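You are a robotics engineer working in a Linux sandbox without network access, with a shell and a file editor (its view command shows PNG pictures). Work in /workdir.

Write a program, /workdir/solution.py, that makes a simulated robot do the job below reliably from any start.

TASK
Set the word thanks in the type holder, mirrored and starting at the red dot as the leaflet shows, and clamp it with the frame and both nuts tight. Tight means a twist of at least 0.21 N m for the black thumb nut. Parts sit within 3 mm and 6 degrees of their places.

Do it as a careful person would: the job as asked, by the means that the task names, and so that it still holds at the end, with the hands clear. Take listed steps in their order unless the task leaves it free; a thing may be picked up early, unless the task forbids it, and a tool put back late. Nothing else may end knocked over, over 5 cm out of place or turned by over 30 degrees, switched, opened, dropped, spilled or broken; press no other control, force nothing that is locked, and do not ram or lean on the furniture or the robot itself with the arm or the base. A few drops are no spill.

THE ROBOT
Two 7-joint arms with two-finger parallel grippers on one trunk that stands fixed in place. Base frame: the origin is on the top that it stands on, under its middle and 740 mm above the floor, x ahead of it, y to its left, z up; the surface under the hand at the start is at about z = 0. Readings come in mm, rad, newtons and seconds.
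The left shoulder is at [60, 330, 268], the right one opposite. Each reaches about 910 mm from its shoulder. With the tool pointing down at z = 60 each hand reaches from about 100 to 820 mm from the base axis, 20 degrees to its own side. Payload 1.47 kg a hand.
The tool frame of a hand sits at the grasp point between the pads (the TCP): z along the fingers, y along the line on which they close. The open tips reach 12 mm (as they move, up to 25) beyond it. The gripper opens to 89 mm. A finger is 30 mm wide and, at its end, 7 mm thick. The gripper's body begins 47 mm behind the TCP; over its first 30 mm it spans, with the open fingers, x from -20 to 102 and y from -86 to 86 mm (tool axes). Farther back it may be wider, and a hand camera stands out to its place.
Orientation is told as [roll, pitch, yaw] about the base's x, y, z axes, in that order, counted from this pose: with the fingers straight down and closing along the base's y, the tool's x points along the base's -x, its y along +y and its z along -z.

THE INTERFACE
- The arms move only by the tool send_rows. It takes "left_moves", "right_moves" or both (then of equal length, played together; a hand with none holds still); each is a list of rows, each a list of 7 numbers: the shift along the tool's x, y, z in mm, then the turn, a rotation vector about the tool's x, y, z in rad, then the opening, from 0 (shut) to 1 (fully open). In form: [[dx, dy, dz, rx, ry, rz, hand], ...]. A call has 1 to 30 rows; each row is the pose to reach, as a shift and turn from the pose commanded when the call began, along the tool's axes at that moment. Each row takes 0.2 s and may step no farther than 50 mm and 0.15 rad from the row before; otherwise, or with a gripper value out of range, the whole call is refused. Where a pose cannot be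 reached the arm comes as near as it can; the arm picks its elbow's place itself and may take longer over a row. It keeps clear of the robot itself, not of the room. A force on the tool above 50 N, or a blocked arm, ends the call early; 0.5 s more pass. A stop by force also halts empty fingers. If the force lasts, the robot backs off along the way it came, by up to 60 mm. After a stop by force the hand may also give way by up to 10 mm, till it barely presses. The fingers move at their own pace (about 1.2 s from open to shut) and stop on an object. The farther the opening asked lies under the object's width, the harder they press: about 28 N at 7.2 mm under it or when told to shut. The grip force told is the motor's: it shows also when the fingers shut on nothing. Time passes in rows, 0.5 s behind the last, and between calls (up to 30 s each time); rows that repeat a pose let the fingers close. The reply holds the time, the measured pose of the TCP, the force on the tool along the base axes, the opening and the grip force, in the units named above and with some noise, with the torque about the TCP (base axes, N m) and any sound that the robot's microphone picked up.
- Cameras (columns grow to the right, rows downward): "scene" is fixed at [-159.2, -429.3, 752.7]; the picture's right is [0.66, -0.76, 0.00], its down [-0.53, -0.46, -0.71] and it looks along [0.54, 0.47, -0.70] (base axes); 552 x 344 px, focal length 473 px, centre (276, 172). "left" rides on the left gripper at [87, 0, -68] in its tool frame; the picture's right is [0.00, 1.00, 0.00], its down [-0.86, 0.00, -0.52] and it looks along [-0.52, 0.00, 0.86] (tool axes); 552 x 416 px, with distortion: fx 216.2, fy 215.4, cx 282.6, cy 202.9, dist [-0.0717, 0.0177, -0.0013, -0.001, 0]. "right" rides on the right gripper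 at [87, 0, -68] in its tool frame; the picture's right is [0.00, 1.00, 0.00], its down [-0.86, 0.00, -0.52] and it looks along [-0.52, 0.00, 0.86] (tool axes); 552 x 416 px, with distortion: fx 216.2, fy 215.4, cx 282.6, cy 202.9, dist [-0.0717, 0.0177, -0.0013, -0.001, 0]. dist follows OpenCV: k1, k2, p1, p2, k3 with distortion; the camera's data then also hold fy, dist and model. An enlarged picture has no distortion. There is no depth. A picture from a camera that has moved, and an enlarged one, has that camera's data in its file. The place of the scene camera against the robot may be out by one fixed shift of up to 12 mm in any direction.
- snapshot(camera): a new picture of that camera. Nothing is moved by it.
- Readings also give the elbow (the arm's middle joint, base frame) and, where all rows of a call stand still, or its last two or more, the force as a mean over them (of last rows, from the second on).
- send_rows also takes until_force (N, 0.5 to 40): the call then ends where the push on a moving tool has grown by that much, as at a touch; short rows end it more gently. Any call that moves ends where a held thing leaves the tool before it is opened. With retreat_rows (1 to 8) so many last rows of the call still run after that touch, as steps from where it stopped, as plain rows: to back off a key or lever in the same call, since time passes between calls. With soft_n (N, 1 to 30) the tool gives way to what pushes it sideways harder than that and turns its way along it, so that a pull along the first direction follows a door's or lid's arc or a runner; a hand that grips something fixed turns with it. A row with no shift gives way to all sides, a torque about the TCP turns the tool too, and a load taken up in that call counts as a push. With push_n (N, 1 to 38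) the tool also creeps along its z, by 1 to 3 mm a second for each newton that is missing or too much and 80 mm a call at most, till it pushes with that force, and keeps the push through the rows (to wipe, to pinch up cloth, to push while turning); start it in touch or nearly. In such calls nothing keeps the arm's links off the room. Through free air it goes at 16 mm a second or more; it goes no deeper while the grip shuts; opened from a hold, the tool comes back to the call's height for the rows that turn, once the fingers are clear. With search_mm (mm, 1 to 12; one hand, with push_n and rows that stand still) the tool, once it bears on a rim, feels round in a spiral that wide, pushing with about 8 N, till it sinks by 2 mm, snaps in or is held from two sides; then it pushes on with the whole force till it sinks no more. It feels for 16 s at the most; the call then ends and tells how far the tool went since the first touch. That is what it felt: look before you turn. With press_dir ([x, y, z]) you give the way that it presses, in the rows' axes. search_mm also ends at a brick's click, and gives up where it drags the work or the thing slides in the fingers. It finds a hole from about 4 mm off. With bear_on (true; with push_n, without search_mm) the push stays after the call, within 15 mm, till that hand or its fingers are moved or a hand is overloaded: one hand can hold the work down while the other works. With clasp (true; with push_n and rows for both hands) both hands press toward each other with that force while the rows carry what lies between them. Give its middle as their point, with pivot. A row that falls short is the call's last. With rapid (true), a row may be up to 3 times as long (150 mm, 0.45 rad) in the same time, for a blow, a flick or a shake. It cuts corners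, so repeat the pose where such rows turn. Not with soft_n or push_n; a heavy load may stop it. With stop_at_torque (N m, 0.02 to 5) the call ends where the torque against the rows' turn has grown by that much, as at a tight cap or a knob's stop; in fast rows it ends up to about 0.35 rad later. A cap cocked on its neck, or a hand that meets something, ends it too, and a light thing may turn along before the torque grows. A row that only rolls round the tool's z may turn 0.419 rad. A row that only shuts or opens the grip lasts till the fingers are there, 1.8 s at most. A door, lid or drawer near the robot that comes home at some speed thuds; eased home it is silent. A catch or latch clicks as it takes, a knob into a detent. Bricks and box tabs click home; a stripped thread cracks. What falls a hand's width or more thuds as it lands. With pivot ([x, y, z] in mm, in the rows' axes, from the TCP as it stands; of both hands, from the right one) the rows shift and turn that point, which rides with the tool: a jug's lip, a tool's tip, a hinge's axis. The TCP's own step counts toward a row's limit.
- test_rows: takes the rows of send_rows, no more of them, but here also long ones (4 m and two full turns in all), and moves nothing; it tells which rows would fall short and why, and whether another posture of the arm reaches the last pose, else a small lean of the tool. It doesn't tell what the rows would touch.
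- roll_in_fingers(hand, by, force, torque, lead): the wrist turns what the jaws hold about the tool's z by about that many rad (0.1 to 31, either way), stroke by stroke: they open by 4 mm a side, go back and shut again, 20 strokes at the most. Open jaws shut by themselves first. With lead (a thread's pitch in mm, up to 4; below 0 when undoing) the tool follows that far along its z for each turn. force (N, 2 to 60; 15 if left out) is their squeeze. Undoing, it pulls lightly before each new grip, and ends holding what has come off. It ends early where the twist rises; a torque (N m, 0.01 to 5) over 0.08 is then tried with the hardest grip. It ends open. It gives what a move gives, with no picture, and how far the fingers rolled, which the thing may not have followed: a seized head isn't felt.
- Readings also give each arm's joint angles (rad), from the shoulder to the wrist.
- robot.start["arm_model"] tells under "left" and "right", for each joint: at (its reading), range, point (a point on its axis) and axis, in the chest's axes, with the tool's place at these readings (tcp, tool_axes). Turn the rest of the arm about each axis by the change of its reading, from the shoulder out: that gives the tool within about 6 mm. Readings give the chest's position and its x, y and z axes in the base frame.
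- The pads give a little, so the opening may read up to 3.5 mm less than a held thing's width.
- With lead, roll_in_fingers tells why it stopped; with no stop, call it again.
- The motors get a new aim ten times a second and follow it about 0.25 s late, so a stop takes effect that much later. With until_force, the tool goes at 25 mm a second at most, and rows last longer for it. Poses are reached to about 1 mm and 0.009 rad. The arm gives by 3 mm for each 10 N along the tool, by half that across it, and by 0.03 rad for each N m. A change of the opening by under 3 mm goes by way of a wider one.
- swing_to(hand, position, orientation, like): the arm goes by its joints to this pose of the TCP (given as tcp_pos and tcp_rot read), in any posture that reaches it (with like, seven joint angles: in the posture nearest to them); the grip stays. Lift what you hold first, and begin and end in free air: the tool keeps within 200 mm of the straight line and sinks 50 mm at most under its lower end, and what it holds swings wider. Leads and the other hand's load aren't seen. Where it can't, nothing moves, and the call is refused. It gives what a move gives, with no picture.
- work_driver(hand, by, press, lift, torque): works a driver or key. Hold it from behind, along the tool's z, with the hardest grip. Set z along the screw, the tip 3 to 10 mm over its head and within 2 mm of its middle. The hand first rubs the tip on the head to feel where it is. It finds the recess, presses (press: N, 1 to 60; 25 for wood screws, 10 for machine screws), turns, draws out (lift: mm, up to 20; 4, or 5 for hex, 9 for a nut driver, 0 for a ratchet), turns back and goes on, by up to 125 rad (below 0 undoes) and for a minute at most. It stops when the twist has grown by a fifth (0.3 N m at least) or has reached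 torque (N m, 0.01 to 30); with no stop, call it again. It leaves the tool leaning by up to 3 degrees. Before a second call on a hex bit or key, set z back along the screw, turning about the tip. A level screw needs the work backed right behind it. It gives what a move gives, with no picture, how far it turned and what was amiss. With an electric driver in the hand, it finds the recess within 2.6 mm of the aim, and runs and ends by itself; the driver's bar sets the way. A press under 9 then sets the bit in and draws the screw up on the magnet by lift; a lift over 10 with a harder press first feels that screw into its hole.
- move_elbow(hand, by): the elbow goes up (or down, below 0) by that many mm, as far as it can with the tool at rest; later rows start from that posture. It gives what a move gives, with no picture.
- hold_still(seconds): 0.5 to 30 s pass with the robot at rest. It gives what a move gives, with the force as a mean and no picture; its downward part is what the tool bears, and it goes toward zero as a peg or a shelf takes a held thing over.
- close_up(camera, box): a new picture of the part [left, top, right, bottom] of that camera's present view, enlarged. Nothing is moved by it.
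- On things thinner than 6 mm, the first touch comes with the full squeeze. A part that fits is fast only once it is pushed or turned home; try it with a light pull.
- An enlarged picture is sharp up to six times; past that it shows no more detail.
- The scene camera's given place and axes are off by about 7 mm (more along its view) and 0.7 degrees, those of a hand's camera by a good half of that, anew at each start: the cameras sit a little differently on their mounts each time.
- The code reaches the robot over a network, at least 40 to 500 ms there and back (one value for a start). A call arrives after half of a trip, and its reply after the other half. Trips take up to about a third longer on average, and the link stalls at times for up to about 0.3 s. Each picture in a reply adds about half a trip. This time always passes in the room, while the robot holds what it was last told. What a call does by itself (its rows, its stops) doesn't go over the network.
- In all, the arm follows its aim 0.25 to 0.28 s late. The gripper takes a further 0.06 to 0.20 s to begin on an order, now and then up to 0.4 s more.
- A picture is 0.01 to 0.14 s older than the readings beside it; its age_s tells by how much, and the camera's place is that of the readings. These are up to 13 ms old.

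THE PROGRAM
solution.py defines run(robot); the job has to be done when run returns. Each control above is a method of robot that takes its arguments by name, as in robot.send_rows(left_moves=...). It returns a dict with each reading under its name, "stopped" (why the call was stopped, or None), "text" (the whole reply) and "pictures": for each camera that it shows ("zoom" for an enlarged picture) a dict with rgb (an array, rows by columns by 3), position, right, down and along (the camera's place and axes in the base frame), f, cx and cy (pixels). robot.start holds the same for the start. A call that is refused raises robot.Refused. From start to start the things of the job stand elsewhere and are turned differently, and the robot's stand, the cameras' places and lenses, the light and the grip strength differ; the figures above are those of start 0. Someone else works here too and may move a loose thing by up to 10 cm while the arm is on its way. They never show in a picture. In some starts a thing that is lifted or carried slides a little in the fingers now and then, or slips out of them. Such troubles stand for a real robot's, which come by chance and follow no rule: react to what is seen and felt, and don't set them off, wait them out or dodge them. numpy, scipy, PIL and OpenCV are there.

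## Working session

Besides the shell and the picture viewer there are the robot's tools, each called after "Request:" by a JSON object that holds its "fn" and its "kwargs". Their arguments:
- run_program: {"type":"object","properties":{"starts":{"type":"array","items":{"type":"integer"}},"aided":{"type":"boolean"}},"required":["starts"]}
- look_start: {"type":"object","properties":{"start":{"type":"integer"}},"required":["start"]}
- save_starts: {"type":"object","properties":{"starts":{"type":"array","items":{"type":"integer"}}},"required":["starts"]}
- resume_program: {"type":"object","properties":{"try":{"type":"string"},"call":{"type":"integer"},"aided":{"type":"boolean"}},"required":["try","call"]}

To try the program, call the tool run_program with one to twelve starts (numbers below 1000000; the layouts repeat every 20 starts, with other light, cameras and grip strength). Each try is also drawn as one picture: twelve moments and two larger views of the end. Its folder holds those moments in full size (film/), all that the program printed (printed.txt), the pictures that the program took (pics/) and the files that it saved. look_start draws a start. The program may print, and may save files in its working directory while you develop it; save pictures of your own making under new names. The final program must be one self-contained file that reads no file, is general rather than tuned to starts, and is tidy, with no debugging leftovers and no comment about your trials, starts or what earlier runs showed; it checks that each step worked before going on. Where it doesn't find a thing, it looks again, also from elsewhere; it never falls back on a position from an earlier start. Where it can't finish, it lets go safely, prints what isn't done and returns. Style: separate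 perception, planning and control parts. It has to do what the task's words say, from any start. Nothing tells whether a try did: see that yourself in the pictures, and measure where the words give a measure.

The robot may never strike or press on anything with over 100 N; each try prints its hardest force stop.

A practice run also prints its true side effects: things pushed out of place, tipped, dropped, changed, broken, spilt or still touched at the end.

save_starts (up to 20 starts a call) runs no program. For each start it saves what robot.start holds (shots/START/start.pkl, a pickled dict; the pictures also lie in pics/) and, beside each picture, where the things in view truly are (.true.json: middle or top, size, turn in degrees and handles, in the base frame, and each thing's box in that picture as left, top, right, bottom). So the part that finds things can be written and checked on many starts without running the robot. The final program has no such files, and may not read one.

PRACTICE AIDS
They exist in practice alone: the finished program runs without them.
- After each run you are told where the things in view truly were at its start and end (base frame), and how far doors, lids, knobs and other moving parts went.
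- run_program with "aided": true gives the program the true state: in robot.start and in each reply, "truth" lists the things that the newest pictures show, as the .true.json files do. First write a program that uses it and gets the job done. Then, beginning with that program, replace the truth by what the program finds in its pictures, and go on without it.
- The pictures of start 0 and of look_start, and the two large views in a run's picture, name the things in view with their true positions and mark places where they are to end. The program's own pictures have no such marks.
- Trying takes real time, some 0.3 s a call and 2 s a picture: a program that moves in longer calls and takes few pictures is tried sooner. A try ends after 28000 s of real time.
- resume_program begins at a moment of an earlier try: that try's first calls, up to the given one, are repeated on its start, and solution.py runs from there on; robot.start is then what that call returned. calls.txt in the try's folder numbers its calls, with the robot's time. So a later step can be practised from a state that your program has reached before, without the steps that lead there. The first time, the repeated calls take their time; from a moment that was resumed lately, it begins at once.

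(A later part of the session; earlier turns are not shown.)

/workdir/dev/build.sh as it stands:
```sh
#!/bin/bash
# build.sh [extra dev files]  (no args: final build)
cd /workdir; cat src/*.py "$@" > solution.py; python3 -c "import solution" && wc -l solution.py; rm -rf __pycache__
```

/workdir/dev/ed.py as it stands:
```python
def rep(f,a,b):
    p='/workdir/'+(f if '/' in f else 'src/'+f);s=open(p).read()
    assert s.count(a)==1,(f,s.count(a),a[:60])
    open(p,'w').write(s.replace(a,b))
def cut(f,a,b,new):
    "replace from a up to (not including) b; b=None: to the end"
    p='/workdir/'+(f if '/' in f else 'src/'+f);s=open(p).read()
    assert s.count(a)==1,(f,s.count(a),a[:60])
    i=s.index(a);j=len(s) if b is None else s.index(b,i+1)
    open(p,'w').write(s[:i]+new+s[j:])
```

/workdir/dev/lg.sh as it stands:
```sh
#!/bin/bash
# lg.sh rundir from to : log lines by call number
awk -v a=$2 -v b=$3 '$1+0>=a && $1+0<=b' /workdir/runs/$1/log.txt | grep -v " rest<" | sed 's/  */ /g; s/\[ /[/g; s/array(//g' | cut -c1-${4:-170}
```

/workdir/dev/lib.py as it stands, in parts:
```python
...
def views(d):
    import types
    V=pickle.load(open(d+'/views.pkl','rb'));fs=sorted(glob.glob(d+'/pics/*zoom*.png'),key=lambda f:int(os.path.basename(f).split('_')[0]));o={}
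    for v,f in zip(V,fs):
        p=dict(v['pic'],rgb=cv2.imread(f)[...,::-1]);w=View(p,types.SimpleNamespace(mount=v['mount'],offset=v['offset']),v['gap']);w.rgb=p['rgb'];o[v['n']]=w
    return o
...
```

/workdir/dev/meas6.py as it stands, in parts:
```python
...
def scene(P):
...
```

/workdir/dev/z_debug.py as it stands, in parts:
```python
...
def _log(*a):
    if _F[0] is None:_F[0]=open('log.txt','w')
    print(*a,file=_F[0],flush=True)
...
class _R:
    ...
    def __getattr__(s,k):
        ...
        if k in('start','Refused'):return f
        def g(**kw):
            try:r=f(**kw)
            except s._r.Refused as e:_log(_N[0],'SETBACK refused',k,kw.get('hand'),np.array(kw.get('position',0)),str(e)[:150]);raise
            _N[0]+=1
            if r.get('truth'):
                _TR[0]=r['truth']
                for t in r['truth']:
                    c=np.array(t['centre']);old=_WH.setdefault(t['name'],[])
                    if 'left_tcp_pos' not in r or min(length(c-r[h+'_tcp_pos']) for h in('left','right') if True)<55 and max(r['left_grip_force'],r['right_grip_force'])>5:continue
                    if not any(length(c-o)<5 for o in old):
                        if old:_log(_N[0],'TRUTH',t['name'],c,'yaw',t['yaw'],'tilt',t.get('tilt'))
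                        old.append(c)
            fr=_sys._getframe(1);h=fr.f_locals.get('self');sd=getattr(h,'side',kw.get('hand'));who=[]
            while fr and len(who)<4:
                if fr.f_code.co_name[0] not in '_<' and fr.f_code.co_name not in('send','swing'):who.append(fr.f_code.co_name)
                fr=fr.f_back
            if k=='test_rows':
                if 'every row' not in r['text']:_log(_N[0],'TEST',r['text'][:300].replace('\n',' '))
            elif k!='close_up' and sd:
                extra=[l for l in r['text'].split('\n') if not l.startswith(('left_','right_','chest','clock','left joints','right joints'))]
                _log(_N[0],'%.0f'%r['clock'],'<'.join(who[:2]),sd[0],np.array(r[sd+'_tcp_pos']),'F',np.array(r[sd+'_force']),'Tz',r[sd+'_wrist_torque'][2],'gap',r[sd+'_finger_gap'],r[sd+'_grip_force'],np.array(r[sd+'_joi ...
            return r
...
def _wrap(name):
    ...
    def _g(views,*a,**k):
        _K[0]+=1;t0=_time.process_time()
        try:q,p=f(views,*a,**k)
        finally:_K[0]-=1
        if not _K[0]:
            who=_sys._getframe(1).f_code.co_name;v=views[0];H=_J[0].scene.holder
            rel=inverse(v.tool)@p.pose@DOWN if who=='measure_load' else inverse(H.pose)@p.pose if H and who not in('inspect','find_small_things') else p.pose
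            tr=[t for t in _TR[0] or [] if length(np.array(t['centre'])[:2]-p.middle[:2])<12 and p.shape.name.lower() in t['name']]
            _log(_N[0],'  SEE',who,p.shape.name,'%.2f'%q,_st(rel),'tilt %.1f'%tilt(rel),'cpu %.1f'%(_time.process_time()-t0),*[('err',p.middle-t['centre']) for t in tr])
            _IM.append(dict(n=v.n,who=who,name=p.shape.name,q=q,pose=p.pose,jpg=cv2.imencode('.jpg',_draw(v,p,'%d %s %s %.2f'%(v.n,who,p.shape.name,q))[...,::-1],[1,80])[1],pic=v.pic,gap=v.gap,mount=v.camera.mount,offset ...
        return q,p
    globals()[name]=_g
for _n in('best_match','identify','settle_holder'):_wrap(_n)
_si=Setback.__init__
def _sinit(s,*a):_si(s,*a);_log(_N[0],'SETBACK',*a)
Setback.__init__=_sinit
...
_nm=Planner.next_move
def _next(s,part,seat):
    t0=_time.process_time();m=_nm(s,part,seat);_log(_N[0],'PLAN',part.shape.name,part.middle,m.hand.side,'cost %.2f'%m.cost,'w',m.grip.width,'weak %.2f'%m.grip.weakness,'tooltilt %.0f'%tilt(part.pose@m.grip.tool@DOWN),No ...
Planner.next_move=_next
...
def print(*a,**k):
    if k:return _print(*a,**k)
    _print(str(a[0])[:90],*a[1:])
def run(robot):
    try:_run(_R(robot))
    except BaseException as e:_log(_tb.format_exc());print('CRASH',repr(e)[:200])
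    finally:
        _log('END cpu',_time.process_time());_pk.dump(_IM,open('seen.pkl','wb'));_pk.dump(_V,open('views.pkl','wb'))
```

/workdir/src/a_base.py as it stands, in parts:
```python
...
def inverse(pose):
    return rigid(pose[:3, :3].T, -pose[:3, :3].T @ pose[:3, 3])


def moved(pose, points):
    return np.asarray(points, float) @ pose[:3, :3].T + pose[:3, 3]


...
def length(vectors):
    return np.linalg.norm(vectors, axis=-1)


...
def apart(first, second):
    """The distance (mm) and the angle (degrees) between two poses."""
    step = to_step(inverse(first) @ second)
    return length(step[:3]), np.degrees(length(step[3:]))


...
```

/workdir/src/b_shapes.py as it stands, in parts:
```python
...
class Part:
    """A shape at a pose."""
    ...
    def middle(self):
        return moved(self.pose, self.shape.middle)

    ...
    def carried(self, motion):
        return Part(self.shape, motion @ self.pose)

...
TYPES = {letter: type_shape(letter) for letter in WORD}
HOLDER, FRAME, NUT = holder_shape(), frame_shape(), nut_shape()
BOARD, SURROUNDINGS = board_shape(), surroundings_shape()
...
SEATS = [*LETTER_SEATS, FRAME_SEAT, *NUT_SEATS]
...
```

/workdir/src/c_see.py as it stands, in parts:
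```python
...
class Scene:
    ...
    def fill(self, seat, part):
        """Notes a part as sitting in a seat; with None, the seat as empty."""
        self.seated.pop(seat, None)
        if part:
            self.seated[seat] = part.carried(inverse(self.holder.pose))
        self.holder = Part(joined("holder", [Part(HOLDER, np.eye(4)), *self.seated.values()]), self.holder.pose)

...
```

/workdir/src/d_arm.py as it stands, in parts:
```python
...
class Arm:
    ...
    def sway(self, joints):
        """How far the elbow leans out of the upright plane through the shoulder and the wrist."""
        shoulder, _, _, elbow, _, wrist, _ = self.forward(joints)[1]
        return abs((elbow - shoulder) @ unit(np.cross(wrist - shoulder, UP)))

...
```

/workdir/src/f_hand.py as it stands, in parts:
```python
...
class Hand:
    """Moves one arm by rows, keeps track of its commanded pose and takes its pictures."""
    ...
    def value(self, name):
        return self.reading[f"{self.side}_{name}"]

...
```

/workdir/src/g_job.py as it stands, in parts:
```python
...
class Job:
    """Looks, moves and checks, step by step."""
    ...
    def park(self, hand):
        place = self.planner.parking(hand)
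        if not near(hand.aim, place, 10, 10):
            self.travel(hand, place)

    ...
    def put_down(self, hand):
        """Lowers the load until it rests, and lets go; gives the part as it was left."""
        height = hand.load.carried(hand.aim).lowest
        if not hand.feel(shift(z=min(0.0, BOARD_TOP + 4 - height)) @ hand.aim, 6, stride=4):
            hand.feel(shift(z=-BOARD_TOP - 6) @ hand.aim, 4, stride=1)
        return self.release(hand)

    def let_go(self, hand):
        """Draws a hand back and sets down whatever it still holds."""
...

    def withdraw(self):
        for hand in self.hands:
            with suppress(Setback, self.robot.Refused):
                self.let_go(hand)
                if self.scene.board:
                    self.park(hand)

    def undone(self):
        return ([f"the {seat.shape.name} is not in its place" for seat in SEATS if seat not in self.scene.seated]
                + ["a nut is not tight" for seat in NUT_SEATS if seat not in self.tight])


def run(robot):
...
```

```bash
cd /workdir/dev; python3 - <<'E'
from ed import *
f='dev/z_debug.py'
rep(f,"who=_sys._getframe(1).f_code.co_name;v=views[0];","who=_sys._getframe(1).f_code.co_name;v=views if name=='recognise' else views[0];")
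rep(f,"'identify'","'recognise'")
rep(f,"def _sinit(s,*a):_si(s,*a);_log(_N[0],'SETBACK',*a)","""_ST=[]
def _state(tag,**k):
    j=_J[0];sc=j.scene;P=lambda p:p and (p.shape.name,p.pose)
    _ST.append(dict(n=_N[0],tag=tag,board=P(sc.board),holder=P(sc.holder),seated=[(SEATS.index(s),P(p)) for s,p in sc.seated.items()],loose=[P(p) for p in sc.loose],
        hands=[dict(aim=h.aim,load=P(h.load),opening=h.opening,reading={k:v for k,v in h.reading.items() if k.startswith(h.side)}) for h in j.hands],truth=_TR[0],**k))
def _sinit(s,*a):_si(s,*a);_log(_N[0],'SETBACK',*a);_state(a[0],goal=_sys._getframe(1).f_locals.get('goal'))""")
rep(f,"    t0=_time.process_time();m=_nm(","    _state('plan',part=(part.shape.name,part.pose),seat=SEATS.index(seat));t0=_time.process_time();m=_nm(")
rep(f,"_pk.dump(_V,open('views.pkl','wb'))","_pk.dump(_V,open('views.pkl','wb'));_pk.dump(dict(states=_ST,start=robot.start),open('states.pkl','wb'))")
rep(f,"""        def g(**kw):
""","""        def g(**kw):
            if _time.time()-_T0>_LIMIT:raise KeyboardInterrupt('dev time limit')
""")
rep(f,"_WH={};","_T0=_time.time();_LIMIT=3600;_WH={};")
rep(f,"            who=_sys._getframe(1).f_code.co_name;v=","            if name=='recognise' and _sys._getframe(1).f_code.co_name=='inspect':_state('see')\n            who=_sys._getframe(1).f_code.co_name;v=")
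E
cat > z_drop.py <<'E'


# ---- injected drops (development) ----
_send=Hand.send;_DR=dict(done=set(),rng=None)
def _dsend(h,poses,**o):
    j=_J[0];rng=_DR['rng']=_DR['rng'] or np.random.default_rng(int(abs(j.robot.start['left_tcp_pos'][0]*1000+j.robot.start['right_force'][0]*77)))
    key=len(j.scene.seated);who=[f.name for f in _tb.extract_stack()]
    if h.load and not o and key not in _DR['done'] and 'hover' in who:
        H=j.scene.holder;lim=_DR.setdefault(key,rng.choice([-1,25,45,70,110],p=[.15,.15,.25,.25,.2]))
        seat=SEATS[key].carried(H.pose).middle
        for k,p in enumerate(poses):
            if length((h.load.carried(p).middle-seat)[:2])<lim:
                _DR['done'].add(key);_send(h,poses[:k+1]);_log(_N[0],'SETBACK inject',h.load.shape.name,moved(inverse(H.pose),h.load.carried(p).middle))
                keep,load=h.opening,h.load;h.load=None;h.opening=h.gap+3.5;_send(h,[h.aim]);h.opening=keep;_send(h,[h.aim]);h.load=load
                return _send(h,[h.aim])
    return _send(h,poses,**o)
Hand.send=_dsend;_LIMIT=4500
E
cat >> lib.py <<'E'
def restore(run,n,tag=None):
    "Job at a dumped state"
    import types
    D=pickle.load(open('/workdir/runs/'+run+'/states.pkl','rb'));S=[s for s in D['states'] if s['n']==n and (tag is None or tag in s['tag'])][-1]
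    SH={s.name:s for s in[*TYPES.values(),NUT,FRAME,HOLDER,BOARD]};P=lambda p:p and Part(SH[p[0]],p[1])
    j=Job(types.SimpleNamespace(start=D['start'],Refused=KeyError));sc=j.scene;sc.board=P(S['board']);sc.holder=P(S['holder']);sc.loose=[P(p) for p in S['loose']]
    for k,p in S['seated']:sc.fill(SEATS[k],P(p).carried(sc.holder.pose))
    for h,d in zip(j.hands,S['hands']):h.aim,h.load,h.opening,h.reading=d['aim'],P(d['load']),d['opening'],d['reading']
    if 'part' in S:S['part']=min(sc.loose,key=lambda p:apart(p.pose,S['part'][1])[0])
    return j,S
E
sleep 400; cat /tmp/a.txt /tmp/b.txt
```

```text
0 Tl0.5 Hl0.8 Ar0.9~4 Nr0.5 Kl0.5~4 Sr1.8*(w22 t15>0 7s) Sr0.6 fr0.8 nr0.6 [r150] nr0.8 [l150] 128s
1 Tl0.5 Hr0.6 Ar0.6 Nl1.6 Kl0.7 Sl1.4*(w22 t23>0 4s) Sl0.5 fr0.8~4 nr0.8 [l150] nr0.8 [r150] 110s
2 Tl0.4 Hl0.8 Ar0.9~4 Nr1.5*(w22 t22>0 7s) Nr0.5 Kl0.4 Sl0.8 fr0.9 nr0.6 [r150] nr1.8 [l150] 113s
11 Tl0.5 Hl0.9 Ar0.7~4 Nl1.6*(w22 t15>0 8s) Nl0.5 Kl1.0 Sr0.8~4 fr0.7 nl1.3 [l120] nr0.8~4 [r150] 130s
12 Tl0.5 Hr0.6 Al1.6 Nl2.0*(w21 t10>0 4s) Nl0.4 Kl0.7 Sl1.9*(w22 t23>0 5s) Sl0.5 fl0.9 nr1.0 [r120] nr1.0 [l150] 122s
13 Tl0.9 Hr0.7 Ar1.1 Nr0.7 Kl1.5*(w19 t0>0 5s) Kl0.8 Sl1.7*(w22 t23>0 4s) Sl0.3 fl0.8 nr1.8 [r90] nr0.8 [l150] 120s
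```

```bash
cd /workdir/dev; python3 - <<'E'
from ed import *
cut('g_job.py','    def withdraw(self):','    def undone','''    def withdraw(self):
        """Empties the hands and takes them clear, as far as that can be done."""
        for hand in self.hands:
            with suppress(Setback, self.robot.Refused):
                self.let_go(hand)
            with suppress(Setback, self.robot.Refused):
                if hand.load:
                    self.put_down(hand)
                if self.scene.board:
                    self.park(hand)

''')
E
for s in 43 59 54; do grep -h "screw" ../runs/025_start$s/log.txt | grep stopped | sed 's/  */ /g' | cut -c1-200; done; sleep 560; cat /tmp/a.txt /tmp/b.txt | tail -n +4 | grep -vE "^1[123] "
```

```text
410 838 screw<stroke r [ 229.9 -109.6 67.9] F [ 0. -1. 0.] Tz -0.15 gap 26.9 14.2 stopped in row 3 (right hand): the torque grew by the amount asked
414 850 screw<stroke r [ 229.4 -109.3 67.7] F [-1. -0.6 1.9] Tz -0.03 gap 27.4 27.9 stopped in row 20 (right hand): the torque grew by the amount asked
527 1119 screw<stroke l [229.3 90.4 68.4] F [-0.2 -0.5 -0.1] Tz -0.08 gap 26.7 13.6 stopped in row 2 (left hand): the torque grew by the amount asked
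531 1130 screw<stroke l [229.8 90.2 68.3] F [-0.1 0.8 1.3] Tz -0.15 gap 27.2 27.5 stopped in row 23 (left hand): the torque grew by the amount asked
670 1308 screw<stroke r [246.3 162.5 67.9] F [-1.2 0.3 -0.6] Tz -0.15 gap 27.0 8.7 hardest press of base, trunk or arm so far: 39 N | stops so far: 1 | stopped in row 9 (right hand): the torque grew b
674 1320 screw<stroke r [246.1 162.4 68.2] F [-0.6 -0.2 0.8] Tz -0.06 gap 27.1 22.9 hardest press of base, trunk or arm so far: 39 N | stops so far: 1 | stopped in row 21 (right hand): the torque grew
1008 1847 screw<stroke r [118.5 9.8 67.9] F [0. 0.1 0.1] Tz -0.12 gap 27.1 10.6 hardest press of base, trunk or arm so far: 39 N | stops so far: 1 | stopped in row 2 (right hand): the torque grew by t
1012 1858 screw<stroke r [117.3 9.5 68.1] F [ 0.7 -0.6 0.7] Tz 0.08 gap 27.2 23.2 hardest press of base, trunk or arm so far: 39 N | stops so far: 1 | stopped in row 21 (right hand): the torque grew b
546 1109 screw<stroke l [ 270.8 -193.3 71.6] F [-1. 1.1 1.3] Tz -0.07 gap 27.1 10.5 stopped in row 9 (left hand): the torque grew by the amount asked
554 1130 screw<stroke l [ 270.3 -193.5 72.6] F [-0.2 0.8 1.1] Tz -0.06 gap 27.9 10.5 stopped in row 2 (left hand): the torque grew by the amount asked
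558 1141 screw<stroke l [ 270.9 -193.5 71.5] F [-0.7 1.5 0.4] Tz -0.1 gap 27.3 22.1 stopped in row 22 (left hand): the torque grew by the amount asked
748 1529 screw<stroke r [162.3 -25.5 62.7] F [0.1 0. 0.7] Tz 0.05 gap 27.5 10.5 stopped in row 3 (right hand): the torque grew by the amount asked
752 1541 screw<stroke r [162.2 -25.9 63.6] F [ 0.1 -0.2 -0.9] Tz 0.04 gap 27.1 22.1 stopped in row 22 (right hand): the torque grew by the amount asked
3 Tr0.6~5 Hl0.9~5 Ar0.8~5 Nr3.5*(w22 t31>0 2s) Nr0.7 Kr1.1 Sr1.4*(w22 t15>0 6s) Sr0.5 fr0.8 nr1.2 [r150] nr2.3 [l150] 172s
4 Tl0.4 Hl1.0 Al0.5 Nl1.5*(w22 t15>0 6s) Nl0.7 Kl0.8 Sr0.9~4 fr0.8 nr0.8 [l150] nr1.0 [r150] 126s
5 Tl0.5 Hr1.0 Al0.8 Nr1.6*(w22 t22>0 6s) Nl1.1 Kl0.7 Sl1.9 fl1.2 nr0.9 [r150] nr2.7 [r60] 161s
6 Tl0.9 noway noway Hl2.8*(w32 t1>90 23s) Hl2.3*(w22 t45>0 4s) Hl0.7 Al1.6*(w22 t30>0 5s) Al0.6 Nl0.9 Kl0.5 Sl0.9 fl0.7 nr1.0~4 [r120] nr0.7 [r150] 195s
14 Tl0.5 Hl1.0 Ar2.6*(w35 t0>90 15s) Ar2.1*(w22 t30>0 3s) Al0.7 Nl1.7 Kl0.6 Sr2.8*(w32 t1>90 15s) Sl2.3*(w22 t45>0 2s) Sl0.7 fl1.1 nr0.9 [r90] nl1.5 [l150] 173s
15 Tl0.5 Hr0.5~5 Ar1.6*(w22 t15>0 5s) Al0.8~4 Nr1.1~4 Kl0.4~4 Sl2.1*(w16 t30>0 6s) Sl0.6 fl0.7 nr0.7~5 [r150] nr1.6*(w27 t11>0 20s) nr0.9 [l150] 194s
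16 Tr0.4 Hr1.1 Ar0.7 Nr1.6*(w22 t22>0 6s) Nr0.4 Kr0.7 Sl0.6 fr0.7 nr0.6 [r150] nr1.5*(w27 t10>0 17s) nr0.7 [r150] 131s
17 Tl0.3 Hl0.7 Al0.7 Nr1.7*(w22 t30>0 5s) Nr0.5 Kl1.6 Sl1.5 fl0.8 nl1.1 [l150] nl1.5 [l120] 102s
```

```bash
cd /workdir/dev; sleep 200; cat /tmp/a.txt /tmp/b.txt | grep -E "^([789]|10|18|19) |rror|FAIL"; python3 - <<'E'
from ed import *
rep('dev/z_drop.py',"and 'hover' in who:","and 'hover' in who and min(length(j.scene.holder.middle[:2]-c) for c in _CALM)>9:")
rep('dev/z_drop.py',"_send=Hand.send;","_CALM=[(209,-113),(239,105),(220,-23)];_send=Hand.send;")
E
cd ..; dev/build.sh dev/z_debug.py dev/z_drop.py; pgrep -f sim.py
```

```text
7 Tl0.4 Hl0.8 Al0.5 Nl1.4 Kl0.5 Sl3.0*(w32 t30>90 23s) Sl2.5*(w22 t38>0 3s) Sl0.4 fr0.8 nr0.7 [r150] nr0.9 [l150] 140s
18 Tl0.6~4 Hl1.5*(w22 t15>0 5s) Hl0.4 Ar1.7*(w22 t23>0 5s) Ar0.5 Nl2.8*(w21 t45>0 5s) Nr0.8 Kr0.9 dragl4.6(t44 9s) Sl3.4*(w22 t39>0 2s) Sl0.7 fl0.8 nl1.0 [l150] nl1.3 [l150] 250s
2150 solution.py
7005
7006
```

Request:
{"fn": "run_program", "kwargs": {"starts": [45,53,58,60,61,62,64,68,69,71,77,72], "aided": true}}

```text
start 45: the program ran to its end; ended at 14 s after 9 calls; force stops 0; side effects: none; picture: runs/027_start45/film.png
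truly, at the start (base frame, mm): type holder middle [209.0, -113.0, 28.0], turned -120.0 degrees; letter t type middle [385.0, 96.0, 25.0], turned 144.0 degrees; letter h type middle [339.0, -250.0, 25.0], turned -156.0 degrees; letter a type middle [294.0, 117.0, 25.0], turned -36.0 degrees; letter n type middle [251.0, -304.0, 25.0], turned 60.0 degrees; letter k type middle [360.0, 158.0, 25.0], turned 47.0 degrees; letter s type middle [414.0, 246.0, 17.0], turned -91.0 degrees; blue clamp frame middle [455.0, -110.0, 21.0], turned -90.0 degrees; black thumb nut middle [390.0, -255.0, 15.0], turned 106.0 degrees; black thumb nut middle [365.0, -347.0, 15.0], turned 81.0 degrees; leaflet middle [635.0, -125.0, 133.0], turned -91.0 degrees; type project board middle [370.0, -110.0, 9.0], turned -90.0 degrees
truly, at the end (base frame, mm): type holder middle [209.0, -113.0, 28.0], turned -120.0 degrees; letter t type middle [385.0, 96.0, 25.0], turned 144.0 degrees; letter h type middle [339.0, -250.0, 25.0], turned -156.0 degrees; letter a type middle [294.0, 117.0, 25.0], turned -36.0 degrees; letter n type middle [251.0, -304.0, 25.0], turned 60.0 degrees; letter k type middle [360.0, 158.0, 25.0], turned 47.0 degrees; letter s type middle [414.0, 246.0, 17.0], turned -91.0 degrees; blue clamp frame middle [455.0, -110.0, 21.0], turned -90.0 degrees; black thumb nut middle [390.0, -255.0, 15.0], turned 106.0 degrees; black thumb nut middle [365.0, -347.0, 15.0], turned 81.0 degrees; type project board middle [370.0, -110.0, 9.0], turned -90.0 degrees; leaflet middle [635.0, -125.0, 133.0], turned -91.0 degrees
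Setback: the left hand's move ended early (out of reach).
Setback: the left hand's move ended early (out of reach).
Setback: the left hand's move ended early (out of reach).
Setback: the left hand's move ended early (out of reach).
Not done: the letter T is not in its place; the letter H is not in its place; the letter A

start 53: the program ran to its end; ended at 65 s after 45 calls; force stops 0; side effects: none; picture: runs/027_start53/film.png
truly, at the start (base frame, mm): type holder middle [239.0, 105.0, 30.0], turned 139.0 degrees; letter t type middle [381.0, 262.0, 25.0], turned -58.0 degrees; letter h type middle [202.0, -61.0, 25.0], turned 76.0 degrees; letter a type middle [317.0, 294.0, 25.0], turned 51.0 degrees; letter n type middle [303.0, -143.0, 25.0], turned -159.0 degrees; letter k type middle [388.0, 339.0, 25.0], turned 13.0 degrees; letter s type middle [207.0, 448.0, 17.0], turned -109.0 degrees; blue clamp frame middle [405.0, 90.0, 21.0], turned -90.0 degrees; black thumb nut middle [380.0, -103.0, 15.0], turned 66.0 degrees; black thumb nut middle [381.0, -182.0, 15.0], turned 8.0 degrees; leaflet middle [588.0, 70.0, 133.0], turned -91.0 degrees; type project board middle [320.0, 90.0, 9.0], turned -90.0 degrees
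truly, at the end (base frame, mm): type holder middle [239.0, 105.0, 30.0], turned 139.0 degrees; letter t type middle [381.0, 262.0, 25.0], turned -58.0 degrees; letter h type middle [202.0, -61.0, 25.0], turned 76.0 degrees; letter a type middle [317.0, 294.0, 25.0], turned 51.0 degrees; letter n type middle [303.0, -143.0, 25.0], turned -159.0 degrees; letter k type middle [388.0, 339.0, 25.0], turned 13.0 degrees; letter s type middle [207.0, 448.0, 17.0], turned -109.0 degrees; blue clamp frame middle [405.0, 90.0, 21.0], turned -90.0 degrees; black thumb nut middle [380.0, -103.0, 15.0], turned 66.0 degrees; black thumb nut middle [381.0, -182.0, 15.0], turned 8.0 degrees; type project board middle [320.0, 90.0, 9.0], turned -90.0 degrees; leaflet middle [588.0, 70.0, 133.0], turned -91.0 degrees
Setback: the left hand's move ended early (out of reach).
Setback: the left hand's move ended early (out of reach).
CRASH TypeError("can't multiply sequence by non-int of type 'numpy.bool'")

start 58: the program ran to its end; ended at 47 s after 37 calls; force stops 0; side effects: none; picture: runs/027_start58/film.png
truly, at the start (base frame, mm): type holder middle [220.0, -23.0, 30.0], turned 87.0 degrees; letter t type middle [290.0, 184.0, 25.0], turned -172.0 degrees; letter h type middle [177.0, -216.0, 25.0], turned 45.0 degrees; letter a type middle [183.0, 211.0, 25.0], turned -169.0 degrees; letter n type middle [227.0, -340.0, 17.0], turned 164.0 degrees; letter k type middle [288.0, 283.0, 25.0], turned 83.0 degrees; letter s type middle [97.0, 234.0, 8.0], turned -162.0 degrees; blue clamp frame middle [355.0, -10.0, 21.0], turned -90.0 degrees; black thumb nut middle [297.0, -154.0, 15.0], turned 147.0 degrees; black thumb nut middle [313.0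, -244.0, 15.0], turned 108.0 degrees; leaflet middle [538.0, -62.0, 133.0], turned -89.0 degrees; type project board middle [270.0, -10.0, 9.0], turned -90.0 degrees
truly, at the end (base frame, mm): type holder middle [220.0, -23.0, 30.0], turned 87.0 degrees; letter t type middle [290.0, 184.0, 25.0], turned -172.0 degrees; letter h type middle [177.0, -216.0, 25.0], turned 45.0 degrees; letter a type middle [183.0, 211.0, 25.0], turned -169.0 degrees; letter n type middle [227.0, -340.0, 17.0], turned 164.0 degrees; letter k type middle [288.0, 283.0, 25.0], turned 83.0 degrees; letter s type middle [97.0, 234.0, 8.0], turned -162.0 degrees; blue clamp frame middle [355.0, -10.0, 21.0], turned -90.0 degrees; black thumb nut middle [297.0, -154.0, 15.0], turned 147.0 degrees; black thumb nut middle [313.0, -244.0, 15.0], turned 108.0 degrees; type project board middle [270.0, -10.0, 9.0], turned -90.0 degrees; leaflet middle [538.0, -62.0, 133.0], turned -89.0 degrees
Setback: the right hand's move ended early (out of reach).
Setback: the right hand's move ended early (out of reach).
Setback: the right hand's move ended early (out of reach).
Setback: the right hand's move ended early (out of reach).
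Not done: the letter T is not in its place; the letter H is not in its place; the letter A

start 60: the program ran to its end; ended at 83 s after 58 calls; force stops 0; side effects: none; picture: runs/027_start60/film.png
truly, at the start (base frame, mm): type holder middle [322.0, 4.0, 30.0], turned -88.0 degrees; letter t type middle [357.0, 155.0, 25.0], turned 7.0 degrees; letter h type middle [266.0, -173.0, 25.0], turned 129.0 degrees; letter a type middle [288.0, 214.0, 25.0], turned 137.0 degrees; letter n type middle [331.0, -203.0, 25.0], turned 18.0 degrees; letter k type middle [422.0, 245.0, 25.0], turned -11.0 degrees; letter s type middle [221.0, 236.0, 25.0], turned -110.0 degrees; blue clamp frame middle [447.0, 8.0, 21.0], turned -88.0 degrees; black thumb nut middle [398.0, -148.0, 15.0], turned 16.0 degrees; black thumb nut middle [408.0, -269.0, 15.0], turned -13.0 degrees; leaflet middle [639.0, -3.0, 133.0], turned -90.0 degrees; type project board middle [362.0, 5.0, 9.0], turned -88.0 degrees
truly, at the end (base frame, mm): type holder middle [322.0, 4.0, 30.0], turned -88.0 degrees; letter t type middle [357.0, 155.0, 25.0], turned 7.0 degrees; letter h type middle [266.0, -173.0, 25.0], turned 129.0 degrees; letter a type middle [288.0, 214.0, 25.0], turned 137.0 degrees; letter n type middle [331.0, -203.0, 25.0], turned 18.0 degrees; letter k type middle [422.0, 245.0, 25.0], turned -11.0 degrees; letter s type middle [221.0, 236.0, 25.0], turned -110.0 degrees; blue clamp frame middle [447.0, 8.0, 21.0], turned -88.0 degrees; black thumb nut middle [398.0, -148.0, 15.0], turned 16.0 degrees; black thumb nut middle [408.0, -269.0, 15.0], turned -13.0 degrees; type project board middle [362.0, 5.0, 9.0], turned -88.0 degrees; leaflet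 middle [639.0, -3.0, 133.0], turned -90.0 degrees
Setback: the right hand's move ended early (out of reach).
Setback: the right hand's move ended early (out of reach).
CRASH TypeError("can't multiply sequence by non-int of type 'numpy.bool'")

start 61: the program ran to its end; ended at 114 s after 70 calls; force stops 0; side effects: none; picture: runs/027_start61/film.png
truly, at the start (base frame, mm): type holder middle [286.0, -45.0, 30.0], turned 88.0 degrees; letter t type middle [419.0, 144.0, 25.0], turned -55.0 degrees; letter h type middle [327.0, -211.0, 25.0], turned 117.0 degrees; letter a type middle [282.0, 119.0, 25.0], turned 19.0 degrees; letter n type middle [228.0, -243.0, 25.0], turned 13.0 degrees; letter k type middle [381.0, 363.0, 17.0], turned -121.0 degrees; letter s type middle [231.0, 275.0, 25.0], turned 152.0 degrees; blue clamp frame middle [455.0, -10.0, 21.0], turned -90.0 degrees; black thumb nut middle [379.0, -88.0, 15.0], turned 99.0 degrees; black thumb nut middle [412.0, -230.0, 15.0], turned 166.0 degrees; leaflet middle [638.0, 77.0, 133.0], turned -92.0 degrees; type project board middle [370.0, -10.0, 9.0], turned -90.0 degrees
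truly, at the end (base frame, mm): type holder middle [286.0, -45.0, 30.0], turned 88.0 degrees; letter t type middle [419.0, 144.0, 25.0], turned -55.0 degrees; letter h type middle [327.0, -211.0, 25.0], turned 117.0 degrees; letter a type middle [282.0, 119.0, 25.0], turned 19.0 degrees; letter n type middle [228.0, -243.0, 25.0], turned 13.0 degrees; letter k type middle [381.0, 363.0, 17.0], turned -121.0 degrees; letter s type middle [231.0, 275.0, 25.0], turned 152.0 degrees; blue clamp frame middle [455.0, -10.0, 21.0], turned -90.0 degrees; black thumb nut middle [379.0, -88.0, 15.0], turned 99.0 degrees; black thumb nut middle [412.0, -230.0, 15.0], turned 166.0 degrees; type project board middle [370.0, -10.0, 9.0], turned -90.0 degrees; leaflet middle [638.0, 77.0, 133.0], turned -92.0 degrees
Setback: the right hand's move ended early (out of reach).
Setback: the right hand's move ended early (out of reach).
Setback: the holder with its red dot was not found.
CRASH TypeError("can't multiply sequence by non-int of type 'numpy.bool'")

start 62: the program ran to its end; ended at 75 s after 58 calls; force stops 0; side effects: none; picture: runs/027_start62/film.png
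truly, at the start (base frame, mm): type holder middle [345.0, -24.0, 30.0], turned -95.0 degrees; letter t type middle [409.0, 141.0, 25.0], turned -63.0 degrees; letter h type middle [256.0, -187.0, 25.0], turned 69.0 degrees; letter a type middle [260.0, 213.0, 25.0], turned -149.0 degrees; letter n type middle [233.0, -286.0, 25.0], turned 36.0 degrees; letter k type middle [392.0, 263.0, 25.0], turned 35.0 degrees; letter s type middle [353.0, 327.0, 17.0], turned 153.0 degrees; blue clamp frame middle [455.0, -10.0, 21.0], turned -90.0 degrees; black thumb nut middle [432.0, -195.0, 15.0], turned -155.0 degrees; black thumb nut middle [397.0, -320.0, 11.0], turned -2.0 degrees; leaflet middle [635.0, -10.0, 133.0], turned -90.0 degrees; type project board middle [370.0, -10.0, 9.0], turned -90.0 degrees
truly, at the end (base frame, mm): type holder middle [345.0, -24.0, 30.0], turned -95.0 degrees; letter t type middle [409.0, 141.0, 25.0], turned -63.0 degrees; letter h type middle [256.0, -187.0, 25.0], turned 69.0 degrees; letter a type middle [260.0, 213.0, 25.0], turned -149.0 degrees; letter n type middle [233.0, -286.0, 25.0], turned 36.0 degrees; letter k type middle [392.0, 263.0, 25.0], turned 35.0 degrees; letter s type middle [353.0, 327.0, 17.0], turned 153.0 degrees; blue clamp frame middle [455.0, -10.0, 21.0], turned -90.0 degrees; black thumb nut middle [432.0, -195.0, 15.0], turned -155.0 degrees; black thumb nut middle [397.0, -320.0, 11.0], turned -2.0 degrees; type project board middle [370.0, -10.0, 9.0], turned -90.0 degrees; leaflet middle [635.0, -10.0, 133.0], turned -90.0 degrees
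Setback: the right hand's move ended early (out of reach).
Setback: the right hand's move ended early (out of reach).
CRASH TypeError("can't multiply sequence by non-int of type 'numpy.bool'")

start 64: the program ran to its end; ended at 42 s after 37 calls; force stops 0; side effects: none; picture: runs/027_start64/film.png
truly, at the start (base frame, mm): type holder middle [379.0, -22.0, 30.0], turned 93.0 degrees; letter t type middle [431.0, 133.0, 25.0], turned -53.0 degrees; letter h type middle [243.0, -215.0, 25.0], turned -27.0 degrees; letter a type middle [274.0, 74.0, 25.0], turned -103.0 degrees; letter n type middle [235.0, -275.0, 25.0], turned -114.0 degrees; letter k type middle [395.0, 186.0, 25.0], turned -30.0 degrees; letter s type middle [281.0, 239.0, 25.0], turned -132.0 degrees; blue clamp frame middle [459.0, -14.0, 21.0], turned -90.0 degrees; black thumb nut middle [433.0, -214.0, 15.0], turned 166.0 degrees; black thumb nut middle [416.0, -388.0, 7.0], turned 99.0 degrees; leaflet middle [641.0, -1.0, 133.0], turned -90.0 degrees; type project board middle [374.0, -15.0, 9.0], turned -90.0 degrees
truly, at the end (base frame, mm): type holder middle [379.0, -22.0, 30.0], turned 93.0 degrees; letter t type middle [431.0, 133.0, 25.0], turned -53.0 degrees; letter h type middle [243.0, -215.0, 25.0], turned -27.0 degrees; letter a type middle [274.0, 74.0, 25.0], turned -103.0 degrees; letter n type middle [235.0, -275.0, 25.0], turned -114.0 degrees; letter k type middle [395.0, 186.0, 25.0], turned -30.0 degrees; letter s type middle [281.0, 239.0, 25.0], turned -132.0 degrees; blue clamp frame middle [459.0, -14.0, 21.0], turned -90.0 degrees; black thumb nut middle [433.0, -214.0, 15.0], turned 166.0 degrees; black thumb nut middle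 [416.0, -388.0, 7.0], turned 99.0 degrees; type project board middle [374.0, -15.0, 9.0], turned -90.0 degrees; leaflet middle [641.0, -1.0, 133.0], turned -90.0 degrees
Setback: the right hand's move ended early (out of reach).
Setback: the right hand's move ended early (out of reach).
Setback: the right hand's move ended early (out of reach).
Setback: the right hand's move ended early (out of reach).
Not done: the letter T is not in its place; the letter H is not in its place; the letter A

start 68: the program ran to its end; ended at 10 s after 7 calls; force stops 0; side effects: pressed on wallx- with the arm or base; picture: runs/027_start68/film.png
truly, at the start (base frame, mm): type holder middle [289.0, 126.0, 30.0], turned 117.0 degrees; letter t type middle [327.0, 288.0, 25.0], turned 19.0 degrees; letter h type middle [281.0, -37.0, 25.0], turned 86.0 degrees; letter a type middle [276.0, 291.0, 25.0], turned 28.0 degrees; letter n type middle [176.0, -251.0, 17.0], turned -105.0 degrees; letter k type middle [403.0, 332.0, 25.0], turned 81.0 degrees; letter s type middle [279.0, 375.0, 25.0], turned -157.0 degrees; blue clamp frame middle [453.0, 105.0, 21.0], turned -89.0 degrees; black thumb nut middle [405.0, -116.0, 15.0], turned 40.0 degrees; black thumb nut middle [337.0, -266.0, 7.0], turned -118.0 degrees; leaflet middle [640.0, 64.0, 133.0], turned -89.0 degrees; type project board middle [368.0, 104.0, 9.0], turned -89.0 degrees
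truly, at the end (base frame, mm): type holder middle [289.0, 126.0, 30.0], turned 117.0 degrees; letter t type middle [327.0, 288.0, 25.0], turned 19.0 degrees; letter h type middle [281.0, -37.0, 25.0], turned 86.0 degrees; letter a type middle [276.0, 291.0, 25.0], turned 28.0 degrees; letter n type middle [176.0, -251.0, 17.0], turned -105.0 degrees; letter k type middle [403.0, 332.0, 25.0], turned 81.0 degrees; letter s type middle [279.0, 375.0, 25.0], turned -157.0 degrees; blue clamp frame middle [453.0, 105.0, 21.0], turned -89.0 degrees; black thumb nut middle [405.0, -116.0, 15.0], turned 40.0 degrees; black thumb nut middle [337.0, -266.0, 7.0], turned -118.0 degrees; type project board middle [368.0, 104.0, 9.0], turned -89.0 degrees; leaflet middle [640.0, 64.0, 133.0], turned -89.0 degrees
Setback: the right hand's move ended early (stopped in row 6 (right hand): the arm was blo
Setback: the right hand's move ended early (stopped in row 2 (right hand): the arm was blo
Setback: the left hand's move ended early (out of reach).
Setback: the left hand's move ended early (out of reach).
Not done: the letter T is not in its place; the letter H is not in its place; the letter A

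start 69: the program ran to its end; ended at 75 s after 58 calls; force stops 0; side effects: none; picture: runs/027_start69/film.png
truly, at the start (base frame, mm): type holder middle [211.0, -2.0, 27.0], turned -93.0 degrees; letter t type middle [399.0, 126.0, 25.0], turned -73.0 degrees; letter h type middle [363.0, -256.0, 25.0], turned 162.0 degrees; letter a type middle [323.0, 202.0, 25.0], turned -104.0 degrees; letter n type middle [288.0, -289.0, 25.0], turned 170.0 degrees; letter k type middle [388.0, 262.0, 25.0], turned 31.0 degrees; letter s type middle [310.0, 287.0, 25.0], turned -74.0 degrees; blue clamp frame middle [455.0, -10.0, 21.0], turned -90.0 degrees; black thumb nut middle [381.0, -145.0, 15.0], turned -105.0 degrees; black thumb nut middle [422.0, -302.0, 15.0], turned -75.0 degrees; leaflet middle [635.0, 23.0, 133.0], turned -89.0 degrees; type project board middle [370.0, -10.0, 9.0], turned -90.0 degrees
truly, at the end (base frame, mm): type holder middle [211.0, -2.0, 27.0], turned -93.0 degrees; letter t type middle [399.0, 126.0, 25.0], turned -73.0 degrees; letter h type middle [363.0, -256.0, 25.0], turned 162.0 degrees; letter a type middle [323.0, 202.0, 25.0], turned -104.0 degrees; letter n type middle [288.0, -289.0, 25.0], turned 170.0 degrees; letter k type middle [388.0, 262.0, 25.0], turned 31.0 degrees; letter s type middle [310.0, 287.0, 25.0], turned -74.0 degrees; blue clamp frame middle [455.0, -10.0, 21.0], turned -90.0 degrees; black thumb nut middle [381.0, -145.0, 15.0], turned -105.0 degrees; black thumb nut middle [422.0, -302.0, 15.0], turned -75.0 degrees; type project board middle [370.0, -10.0, 9.0], turned -90.0 degrees; leaflet middle [635.0, 23.0, 133.0], turned -89.0 degrees
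Setback: the right hand's move ended early (out of reach).
Setback: the right hand's move ended early (out of reach).
CRASH TypeError("can't multiply sequence by non-int of type 'numpy.bool'")

start 71: the program ran to its end; ended at 81 s after 58 calls; force stops 0; side effects: none; picture: runs/027_start71/film.png
truly, at the start (base frame, mm): type holder middle [263.0, -63.0, 30.0], turned -136.0 degrees; letter t type middle [349.0, 184.0, 25.0], turned -145.0 degrees; letter h type middle [273.0, -205.0, 25.0], turned -136.0 degrees; letter a type middle [255.0, 135.0, 25.0], turned -77.0 degrees; letter n type middle [222.0, -244.0, 25.0], turned -24.0 degrees; letter k type middle [356.0, 319.0, 17.0], turned 15.0 degrees; letter s type middle [236.0, 208.0, 25.0], turned 164.0 degrees; blue clamp frame middle [441.0, -14.0, 21.0], turned -91.0 degrees; black thumb nut middle [383.0, -198.0, 15.0], turned 89.0 degrees; black thumb nut middle [407.0, -272.0, 15.0], turned 89.0 degrees; leaflet middle [631.0, 70.0, 133.0], turned -90.0 degrees; type project board middle [356.0, -13.0, 9.0], turned -91.0 degrees
truly, at the end (base frame, mm): type holder middle [263.0, -63.0, 30.0], turned -136.0 degrees; letter t type middle [349.0, 184.0, 25.0], turned -145.0 degrees; letter h type middle [273.0, -205.0, 25.0], turned -136.0 degrees; letter a type middle [255.0, 135.0, 25.0], turned -77.0 degrees; letter n type middle [222.0, -244.0, 25.0], turned -24.0 degrees; letter k type middle [356.0, 319.0, 17.0], turned 15.0 degrees; letter s type middle [236.0, 208.0, 25.0], turned 164.0 degrees; blue clamp frame middle [441.0, -14.0, 21.0], turned -91.0 degrees; black thumb nut middle [383.0, -198.0, 15.0], turned 89.0 degrees; black thumb nut middle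 [407.0, -272.0, 15.0], turned 89.0 degrees; type project board middle [356.0, -13.0, 9.0], turned -91.0 degrees; leaflet middle [631.0, 70.0, 133.0], turned -90.0 degrees
Setback: the right hand's move ended early (out of reach).
Setback: the right hand's move ended early (out of reach).
CRASH TypeError("can't multiply sequence by non-int of type 'numpy.bool'")

start 77: the program ran to its end; ended at 77 s after 61 calls; force stops 0; side effects: none; picture: runs/027_start77/film.png
truly, at the start (base frame, mm): type holder middle [187.0, -2.0, 30.0], turned 55.0 degrees; letter t type middle [329.0, 173.0, 25.0], turned 179.0 degrees; letter h type middle [252.0, -171.0, 25.0], turned 168.0 degrees; letter a type middle [269.0, 150.0, 25.0], turned 73.0 degrees; letter n type middle [195.0, -262.0, 25.0], turned 25.0 degrees; letter k type middle [308.0, 341.0, 17.0], turned -62.0 degrees; letter s type middle [292.0, 229.0, 25.0], turned -47.0 degrees; blue clamp frame middle [401.0, -18.0, 21.0], turned -91.0 degrees; black thumb nut middle [299.0, -242.0, 15.0], turned 174.0 degrees; black thumb nut middle [338.0, -293.0, 15.0], turned 40.0 degrees; leaflet middle [585.0, -10.0, 133.0], turned -90.0 degrees; type project board middle [316.0, -16.0, 9.0], turned -91.0 degrees
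truly, at the end (base frame, mm): type holder middle [187.0, -2.0, 30.0], turned 55.0 degrees; letter t type middle [329.0, 173.0, 25.0], turned 179.0 degrees; letter h type middle [252.0, -171.0, 25.0], turned 168.0 degrees; letter a type middle [269.0, 150.0, 25.0], turned 73.0 degrees; letter n type middle [195.0, -262.0, 25.0], turned 25.0 degrees; letter k type middle [308.0, 341.0, 17.0], turned -62.0 degrees; letter s type middle [292.0, 229.0, 25.0], turned -47.0 degrees; blue clamp frame middle [401.0, -18.0, 21.0], turned -91.0 degrees; black thumb nut middle [299.0, -242.0, 15.0], turned 174.0 degrees; black thumb nut middle [338.0, -293.0, 15.0], turned 40.0 degrees; type project board middle [316.0, -16.0, 9.0], turned -91.0 degrees; leaflet middle [585.0, -10.0, 133.0], turned -90.0 degrees
Setback: the left hand's move ended early (out of reach).
Setback: the right hand's move ended early (out of reach).
Setback: the right hand's move ended early (out of reach).
CRASH TypeError("can't multiply sequence by non-int of type 'numpy.bool'")

start 72: the program ran to its end; ended at 101 s after 70 calls; force stops 0; side effects: none; picture: runs/027_start72/film.png
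truly, at the start (base frame, mm): type holder middle [215.0, 25.0, 28.0], turned -96.0 degrees; letter t type middle [372.0, 137.0, 25.0], turned -109.0 degrees; letter h type middle [331.0, -177.0, 25.0], turned -77.0 degrees; letter a type middle [261.0, 208.0, 25.0], turned -103.0 degrees; letter n type middle [218.0, -243.0, 22.0], turned 116.0 degrees; letter k type middle [395.0, 350.0, 17.0], turned 155.0 degrees; letter s type middle [275.0, 322.0, 17.0], turned -103.0 degrees; blue clamp frame middle [458.0, -17.0, 21.0], turned -89.0 degrees; black thumb nut middle [439.0, -190.0, 15.0], turned 14.0 degrees; black thumb nut middle [378.0, -278.0, 15.0], turned 105.0 degrees; type project board middle [373.0, -18.0, 9.0], turned -89.0 degrees; leaflet middle [635.0, -10.0, 133.0], turned -90.0 degrees
truly, at the end (base frame, mm): type holder middle [215.0, 25.0, 28.0], turned -96.0 degrees; letter t type middle [372.0, 137.0, 25.0], turned -109.0 degrees; letter h type middle [331.0, -177.0, 25.0], turned -77.0 degrees; letter a type middle [261.0, 208.0, 25.0], turned -103.0 degrees; letter n type middle [218.0, -243.0, 22.0], turned 116.0 degrees; letter k type middle [395.0, 350.0, 17.0], turned 155.0 degrees; letter s type middle [275.0, 322.0, 17.0], turned -103.0 degrees; blue clamp frame middle [458.0, -17.0, 21.0], turned -89.0 degrees; black thumb nut middle [439.0, -190.0, 15.0], turned 14.0 degrees; black thumb nut middle [378.0, -278.0, 15.0], turned 105.0 degrees; type project board middle [373.0, -18.0, 9.0], turned -89.0 degrees; leaflet middle [635.0, -10.0, 133.0], turned -90.0 degrees
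Setback: the right hand's move ended early (out of reach).
Setback: the right hand's move ended early (out of reach).
Setback: the holder with its red dot was not found.
CRASH TypeError("can't multiply sequence by non-int of type 'numpy.bool'")
```

```bash
cd /workdir; cp -r src bak/src_027; cat /tmp/a.txt /tmp/b.txt | grep -E "^([89]|10|19) |rror|FAIL"
```

```text
8 Tr1.1 Hr0.6 Al1.3*(w22 t22>0 7s) Al0.6 Nr2.1*(w22 t38>0 5s) Nr0.7 Kl0.4 Sl1.5 fl0.6 nr1.1 [r150] nr1.5 [l150] 140s
```

```bash
cd /workdir; dev/lg.sh 027_start68 0 8 330; dev/lg.sh 027_start45 0 5 330;  grep -h -B1 "SETBACK" runs/027_start6[01]/log.txt | sed 's/  */ /g' | cut -c1-250 | head -12
```

```text
1 TRUTH black thumb nut [337. -266. 7.] yaw -118.0 tilt 0
1 3 move<prepare r [310.9 -168.7 301.2] F [-0.4 0.3 -0.3] Tz 0.01 gap 88.7 0.1 the right forearm leant on something, up to 208 N | hardest press of base, trunk or arm so far: 200 N | stops so far: 1 | stopped in row 6 (right hand): the arm was blocked (forearm on something outside)
1 SETBACK the right hand's move ended early (stopped in row 6 (right hand): the arm was blocked (forearm on something outside); the commanded pose is now the measured one)
2 5 move<prepare r [288. -169.5 300.3] F [-0.4 0.2 -0.4] Tz -0.03 gap 88.7 0.0 the right forearm leant on something, up to 38 N | hardest press of base, trunk or arm so far: 200 N | stops so far: 2 | stopped in row 2 (right hand): the arm was blocked (forearm on something outside)
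2 SETBACK the right hand's move ended early (stopped in row 2 (right hand): the arm was blocked (forearm on something outside); the commanded pose is now the measured one)
3 6 move<prepare r [280.1 -169.9 300. ] F [-0.1 -0.3 0. ] Tz -0.01 gap 88.7 0.1 hardest press of base, trunk or arm so far: 200 N | stops so far: 2
4 7 move<prepare l [279.5 169.9 299.5] F [0.1 -0.8 -0.2] Tz 0.0 gap 88.6 0.1 hardest press of base, trunk or arm so far: 200 N | stops so far: 2
5 8 raise_elbow<travel l [279.9 170.2 300. ] F [-0.3 0.7 0.5] Tz -0.02 gap 88.6 0.1 left hand out of reach, approached as far as the arm can: row 1 | hardest press of base, trunk or arm so far: 200 N | stops so far: 2
5 SETBACK the left hand's move ended early (out of reach)
6 9 move<prepare l [280.1 169.3 300. ] F [-0.4 0.3 -0.1] Tz 0.03 gap 88.6 0.0 hardest press of base, trunk or arm so far: 200 N | stops so far: 2
7 10 raise_elbow<travel l [280.1 169.3 300. ] F [0.4 0.6 -0.1] Tz 0.0 gap 88.6 0.2 left hand out of reach, approached as far as the arm can: row 1 | hardest press of base, trunk or arm so far: 200 N | stops so far: 2
7 SETBACK the left hand's move ended early (out of reach)
END cpu 0.5973113
1 TRUTH black thumb nut [365. -347. 15.] yaw 81.0 tilt 0
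1 3 move<prepare l [280.5 169.9 298.9] F [0.5 0.2 -0.7] Tz -0.03 gap 89.1 0.1 
2 6 move<prepare r [280.5 -169.2 299.7] F [-0.5 0.2 -0.9] Tz -0.02 gap 88.7 0.2 
3 7 raise_elbow<travel l [280.7 169.8 298.9] F [-0.9 0. 0.1] Tz -0.01 gap 89.1 0.2 left hand out of reach, approached as far as the arm can: row 1
3 SETBACK the left hand's move ended early (out of reach)
4 8 move<prepare l [279.9 170.1 299.9] F [-0.1 -0.5 0.9] Tz 0.0 gap 89.1 0.0 
5 9 raise_elbow<travel l [280. 170.1 299.8] F [0.5 0.4 -0.9] Tz 0.03 gap 89.1 0.1 left hand out of reach, approached as far as the arm can: row 1
5 SETBACK the left hand's move ended early (out of reach)
END cpu 0.62727653
10 16 raise_elbow<travel r [ 282.1 -168.6 299.8] F [ 0.1 0.8 -0.1] Tz 0.0 gap 88.9 0.1 right hand out of reach, approached as far as the arm can: row 1
10 SETBACK the right hand's move ended early (out of reach)
--
19 26 raise_elbow<travel r [ 278.8 -170.6 300.1] F [-0.2 0.3 -0.2] Tz 0.0 gap 88.9 0.1 right hand out of reach, approached as far as the arm can: row 1
19 SETBACK the right hand's move ended early (out of reach)
--
10 18 raise_elbow<travel r [ 278.6 -169.7 298. ] F [-0.4 -0.9 0.3] Tz 0.01 gap 88.8 0.1 right hand out of reach, approached as far as the arm can: row 1
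10 SETBACK the right hand's move ended early (out of reach)
--
19 30 raise_elbow<travel r [ 280.3 -170. 300.5] F [ 0.7 -1.5 -1. ] Tz -0.01 gap 88.8 0.2 right hand out of reach, approached as far as the arm can: row 1
19 SETBACK the right hand's move ended early (out of reach)
--
```

```bash
cd /workdir/dev; python3 - <<'E'
from lib import *
for run,n in(('027_start68',1),('027_start68',2),('027_start68',5),('027_start45',3),('027_start60',10)):
    j,S=restore(run,n)
    for h in j.hands:
        print(run,n,h.side,h.joints,'elbow',np.array(h.value('elbow')),'sway %.0f'%h.arm.sway(h.joints),h.arm.shoulder)
s=j.robot.start;print(np.array(s['arm_model']['left']['range']))
s=restore('027_start68',1)[0].robot.start;print(s['right_joint angles'],s['right_elbow'],s['right_tcp_pos'],s['pictures']['scene']['position'])
E
```

```text
027_start68 1 left [ 0.92 -0.69 -0.34  2.22 -0.21  1.58 -2.49] elbow [-14.5 457.1 526.1] sway 98 [ 60.07 329.92 267.9 ]
027_start68 1 right [ 1.2  -0.72 -0.45  2.38 -0.31  1.44 -2.24] elbow [  21.7 -487.5  520.1] sway 121 [  60.33 -330.08  267.9 ]
027_start68 2 left [ 0.92 -0.69 -0.34  2.22 -0.21  1.58 -2.49] elbow [-14.5 457.1 526.1] sway 98 [ 60.07 329.92 267.9 ]
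027_start68 2 right [ 1.13 -0.76 -0.36  2.43 -0.26  1.45 -2.23] elbow [   3.8 -486.5  513.7] sway 110 [  60.33 -330.08  267.9 ]
027_start68 5 left [ 0.95 -0.75 -0.23  2.44 -0.15  1.43 -2.34] elbow [-27.1 467.3 515. ] sway 72 [ 60.07 329.92 267.9 ]
027_start68 5 right [ 1.13 -0.79 -0.34  2.44 -0.26  1.46 -2.21] elbow [   3.1 -489.1  509.5] sway 111 [  60.33 -330.08  267.9 ]
027_start45 3 left [ 0.39 -0.73  0.17  2.45  0.12  1.42 -2.64] elbow [-90.6 381.3 520.2] sway 53 [ 60.  330.  267.9]
027_start45 3 right [-0.8  -1.29  0.73  2.36  0.74  1.88  2.86] elbow [-102.5 -109.8  386.1] sway 265 [  60.  -330.   267.9]
027_start60 10 left [ 0.62 -0.72  0.01  2.44  0.    1.42 -0.94] elbow [-64.7 418.3 520.2] sway 2 [ 60.07 330.12 267.9 ]
027_start60 10 right [ 1.02 -0.75 -0.28  2.44 -0.19  1.44 -2.3 ] elbow [ -11.5 -475.8  519. ] sway 87 [  60.33 -329.88  267.9 ]
[[-3.05  3.05]
 [-2.02  2.06]
 [-3.05  3.05]
 [-0.05  3.16]
 [-3.05  3.05]
 [-1.66  3.11]
 [-3.05  3.05]]
[1.449, -0.382, -0.867, 2.065, -0.297, 1.342, -2.456] [87.1, -410.4, 552.4] [434.3, -159.4, 300.0] [ 103.7  -41.9 1043.8]
```

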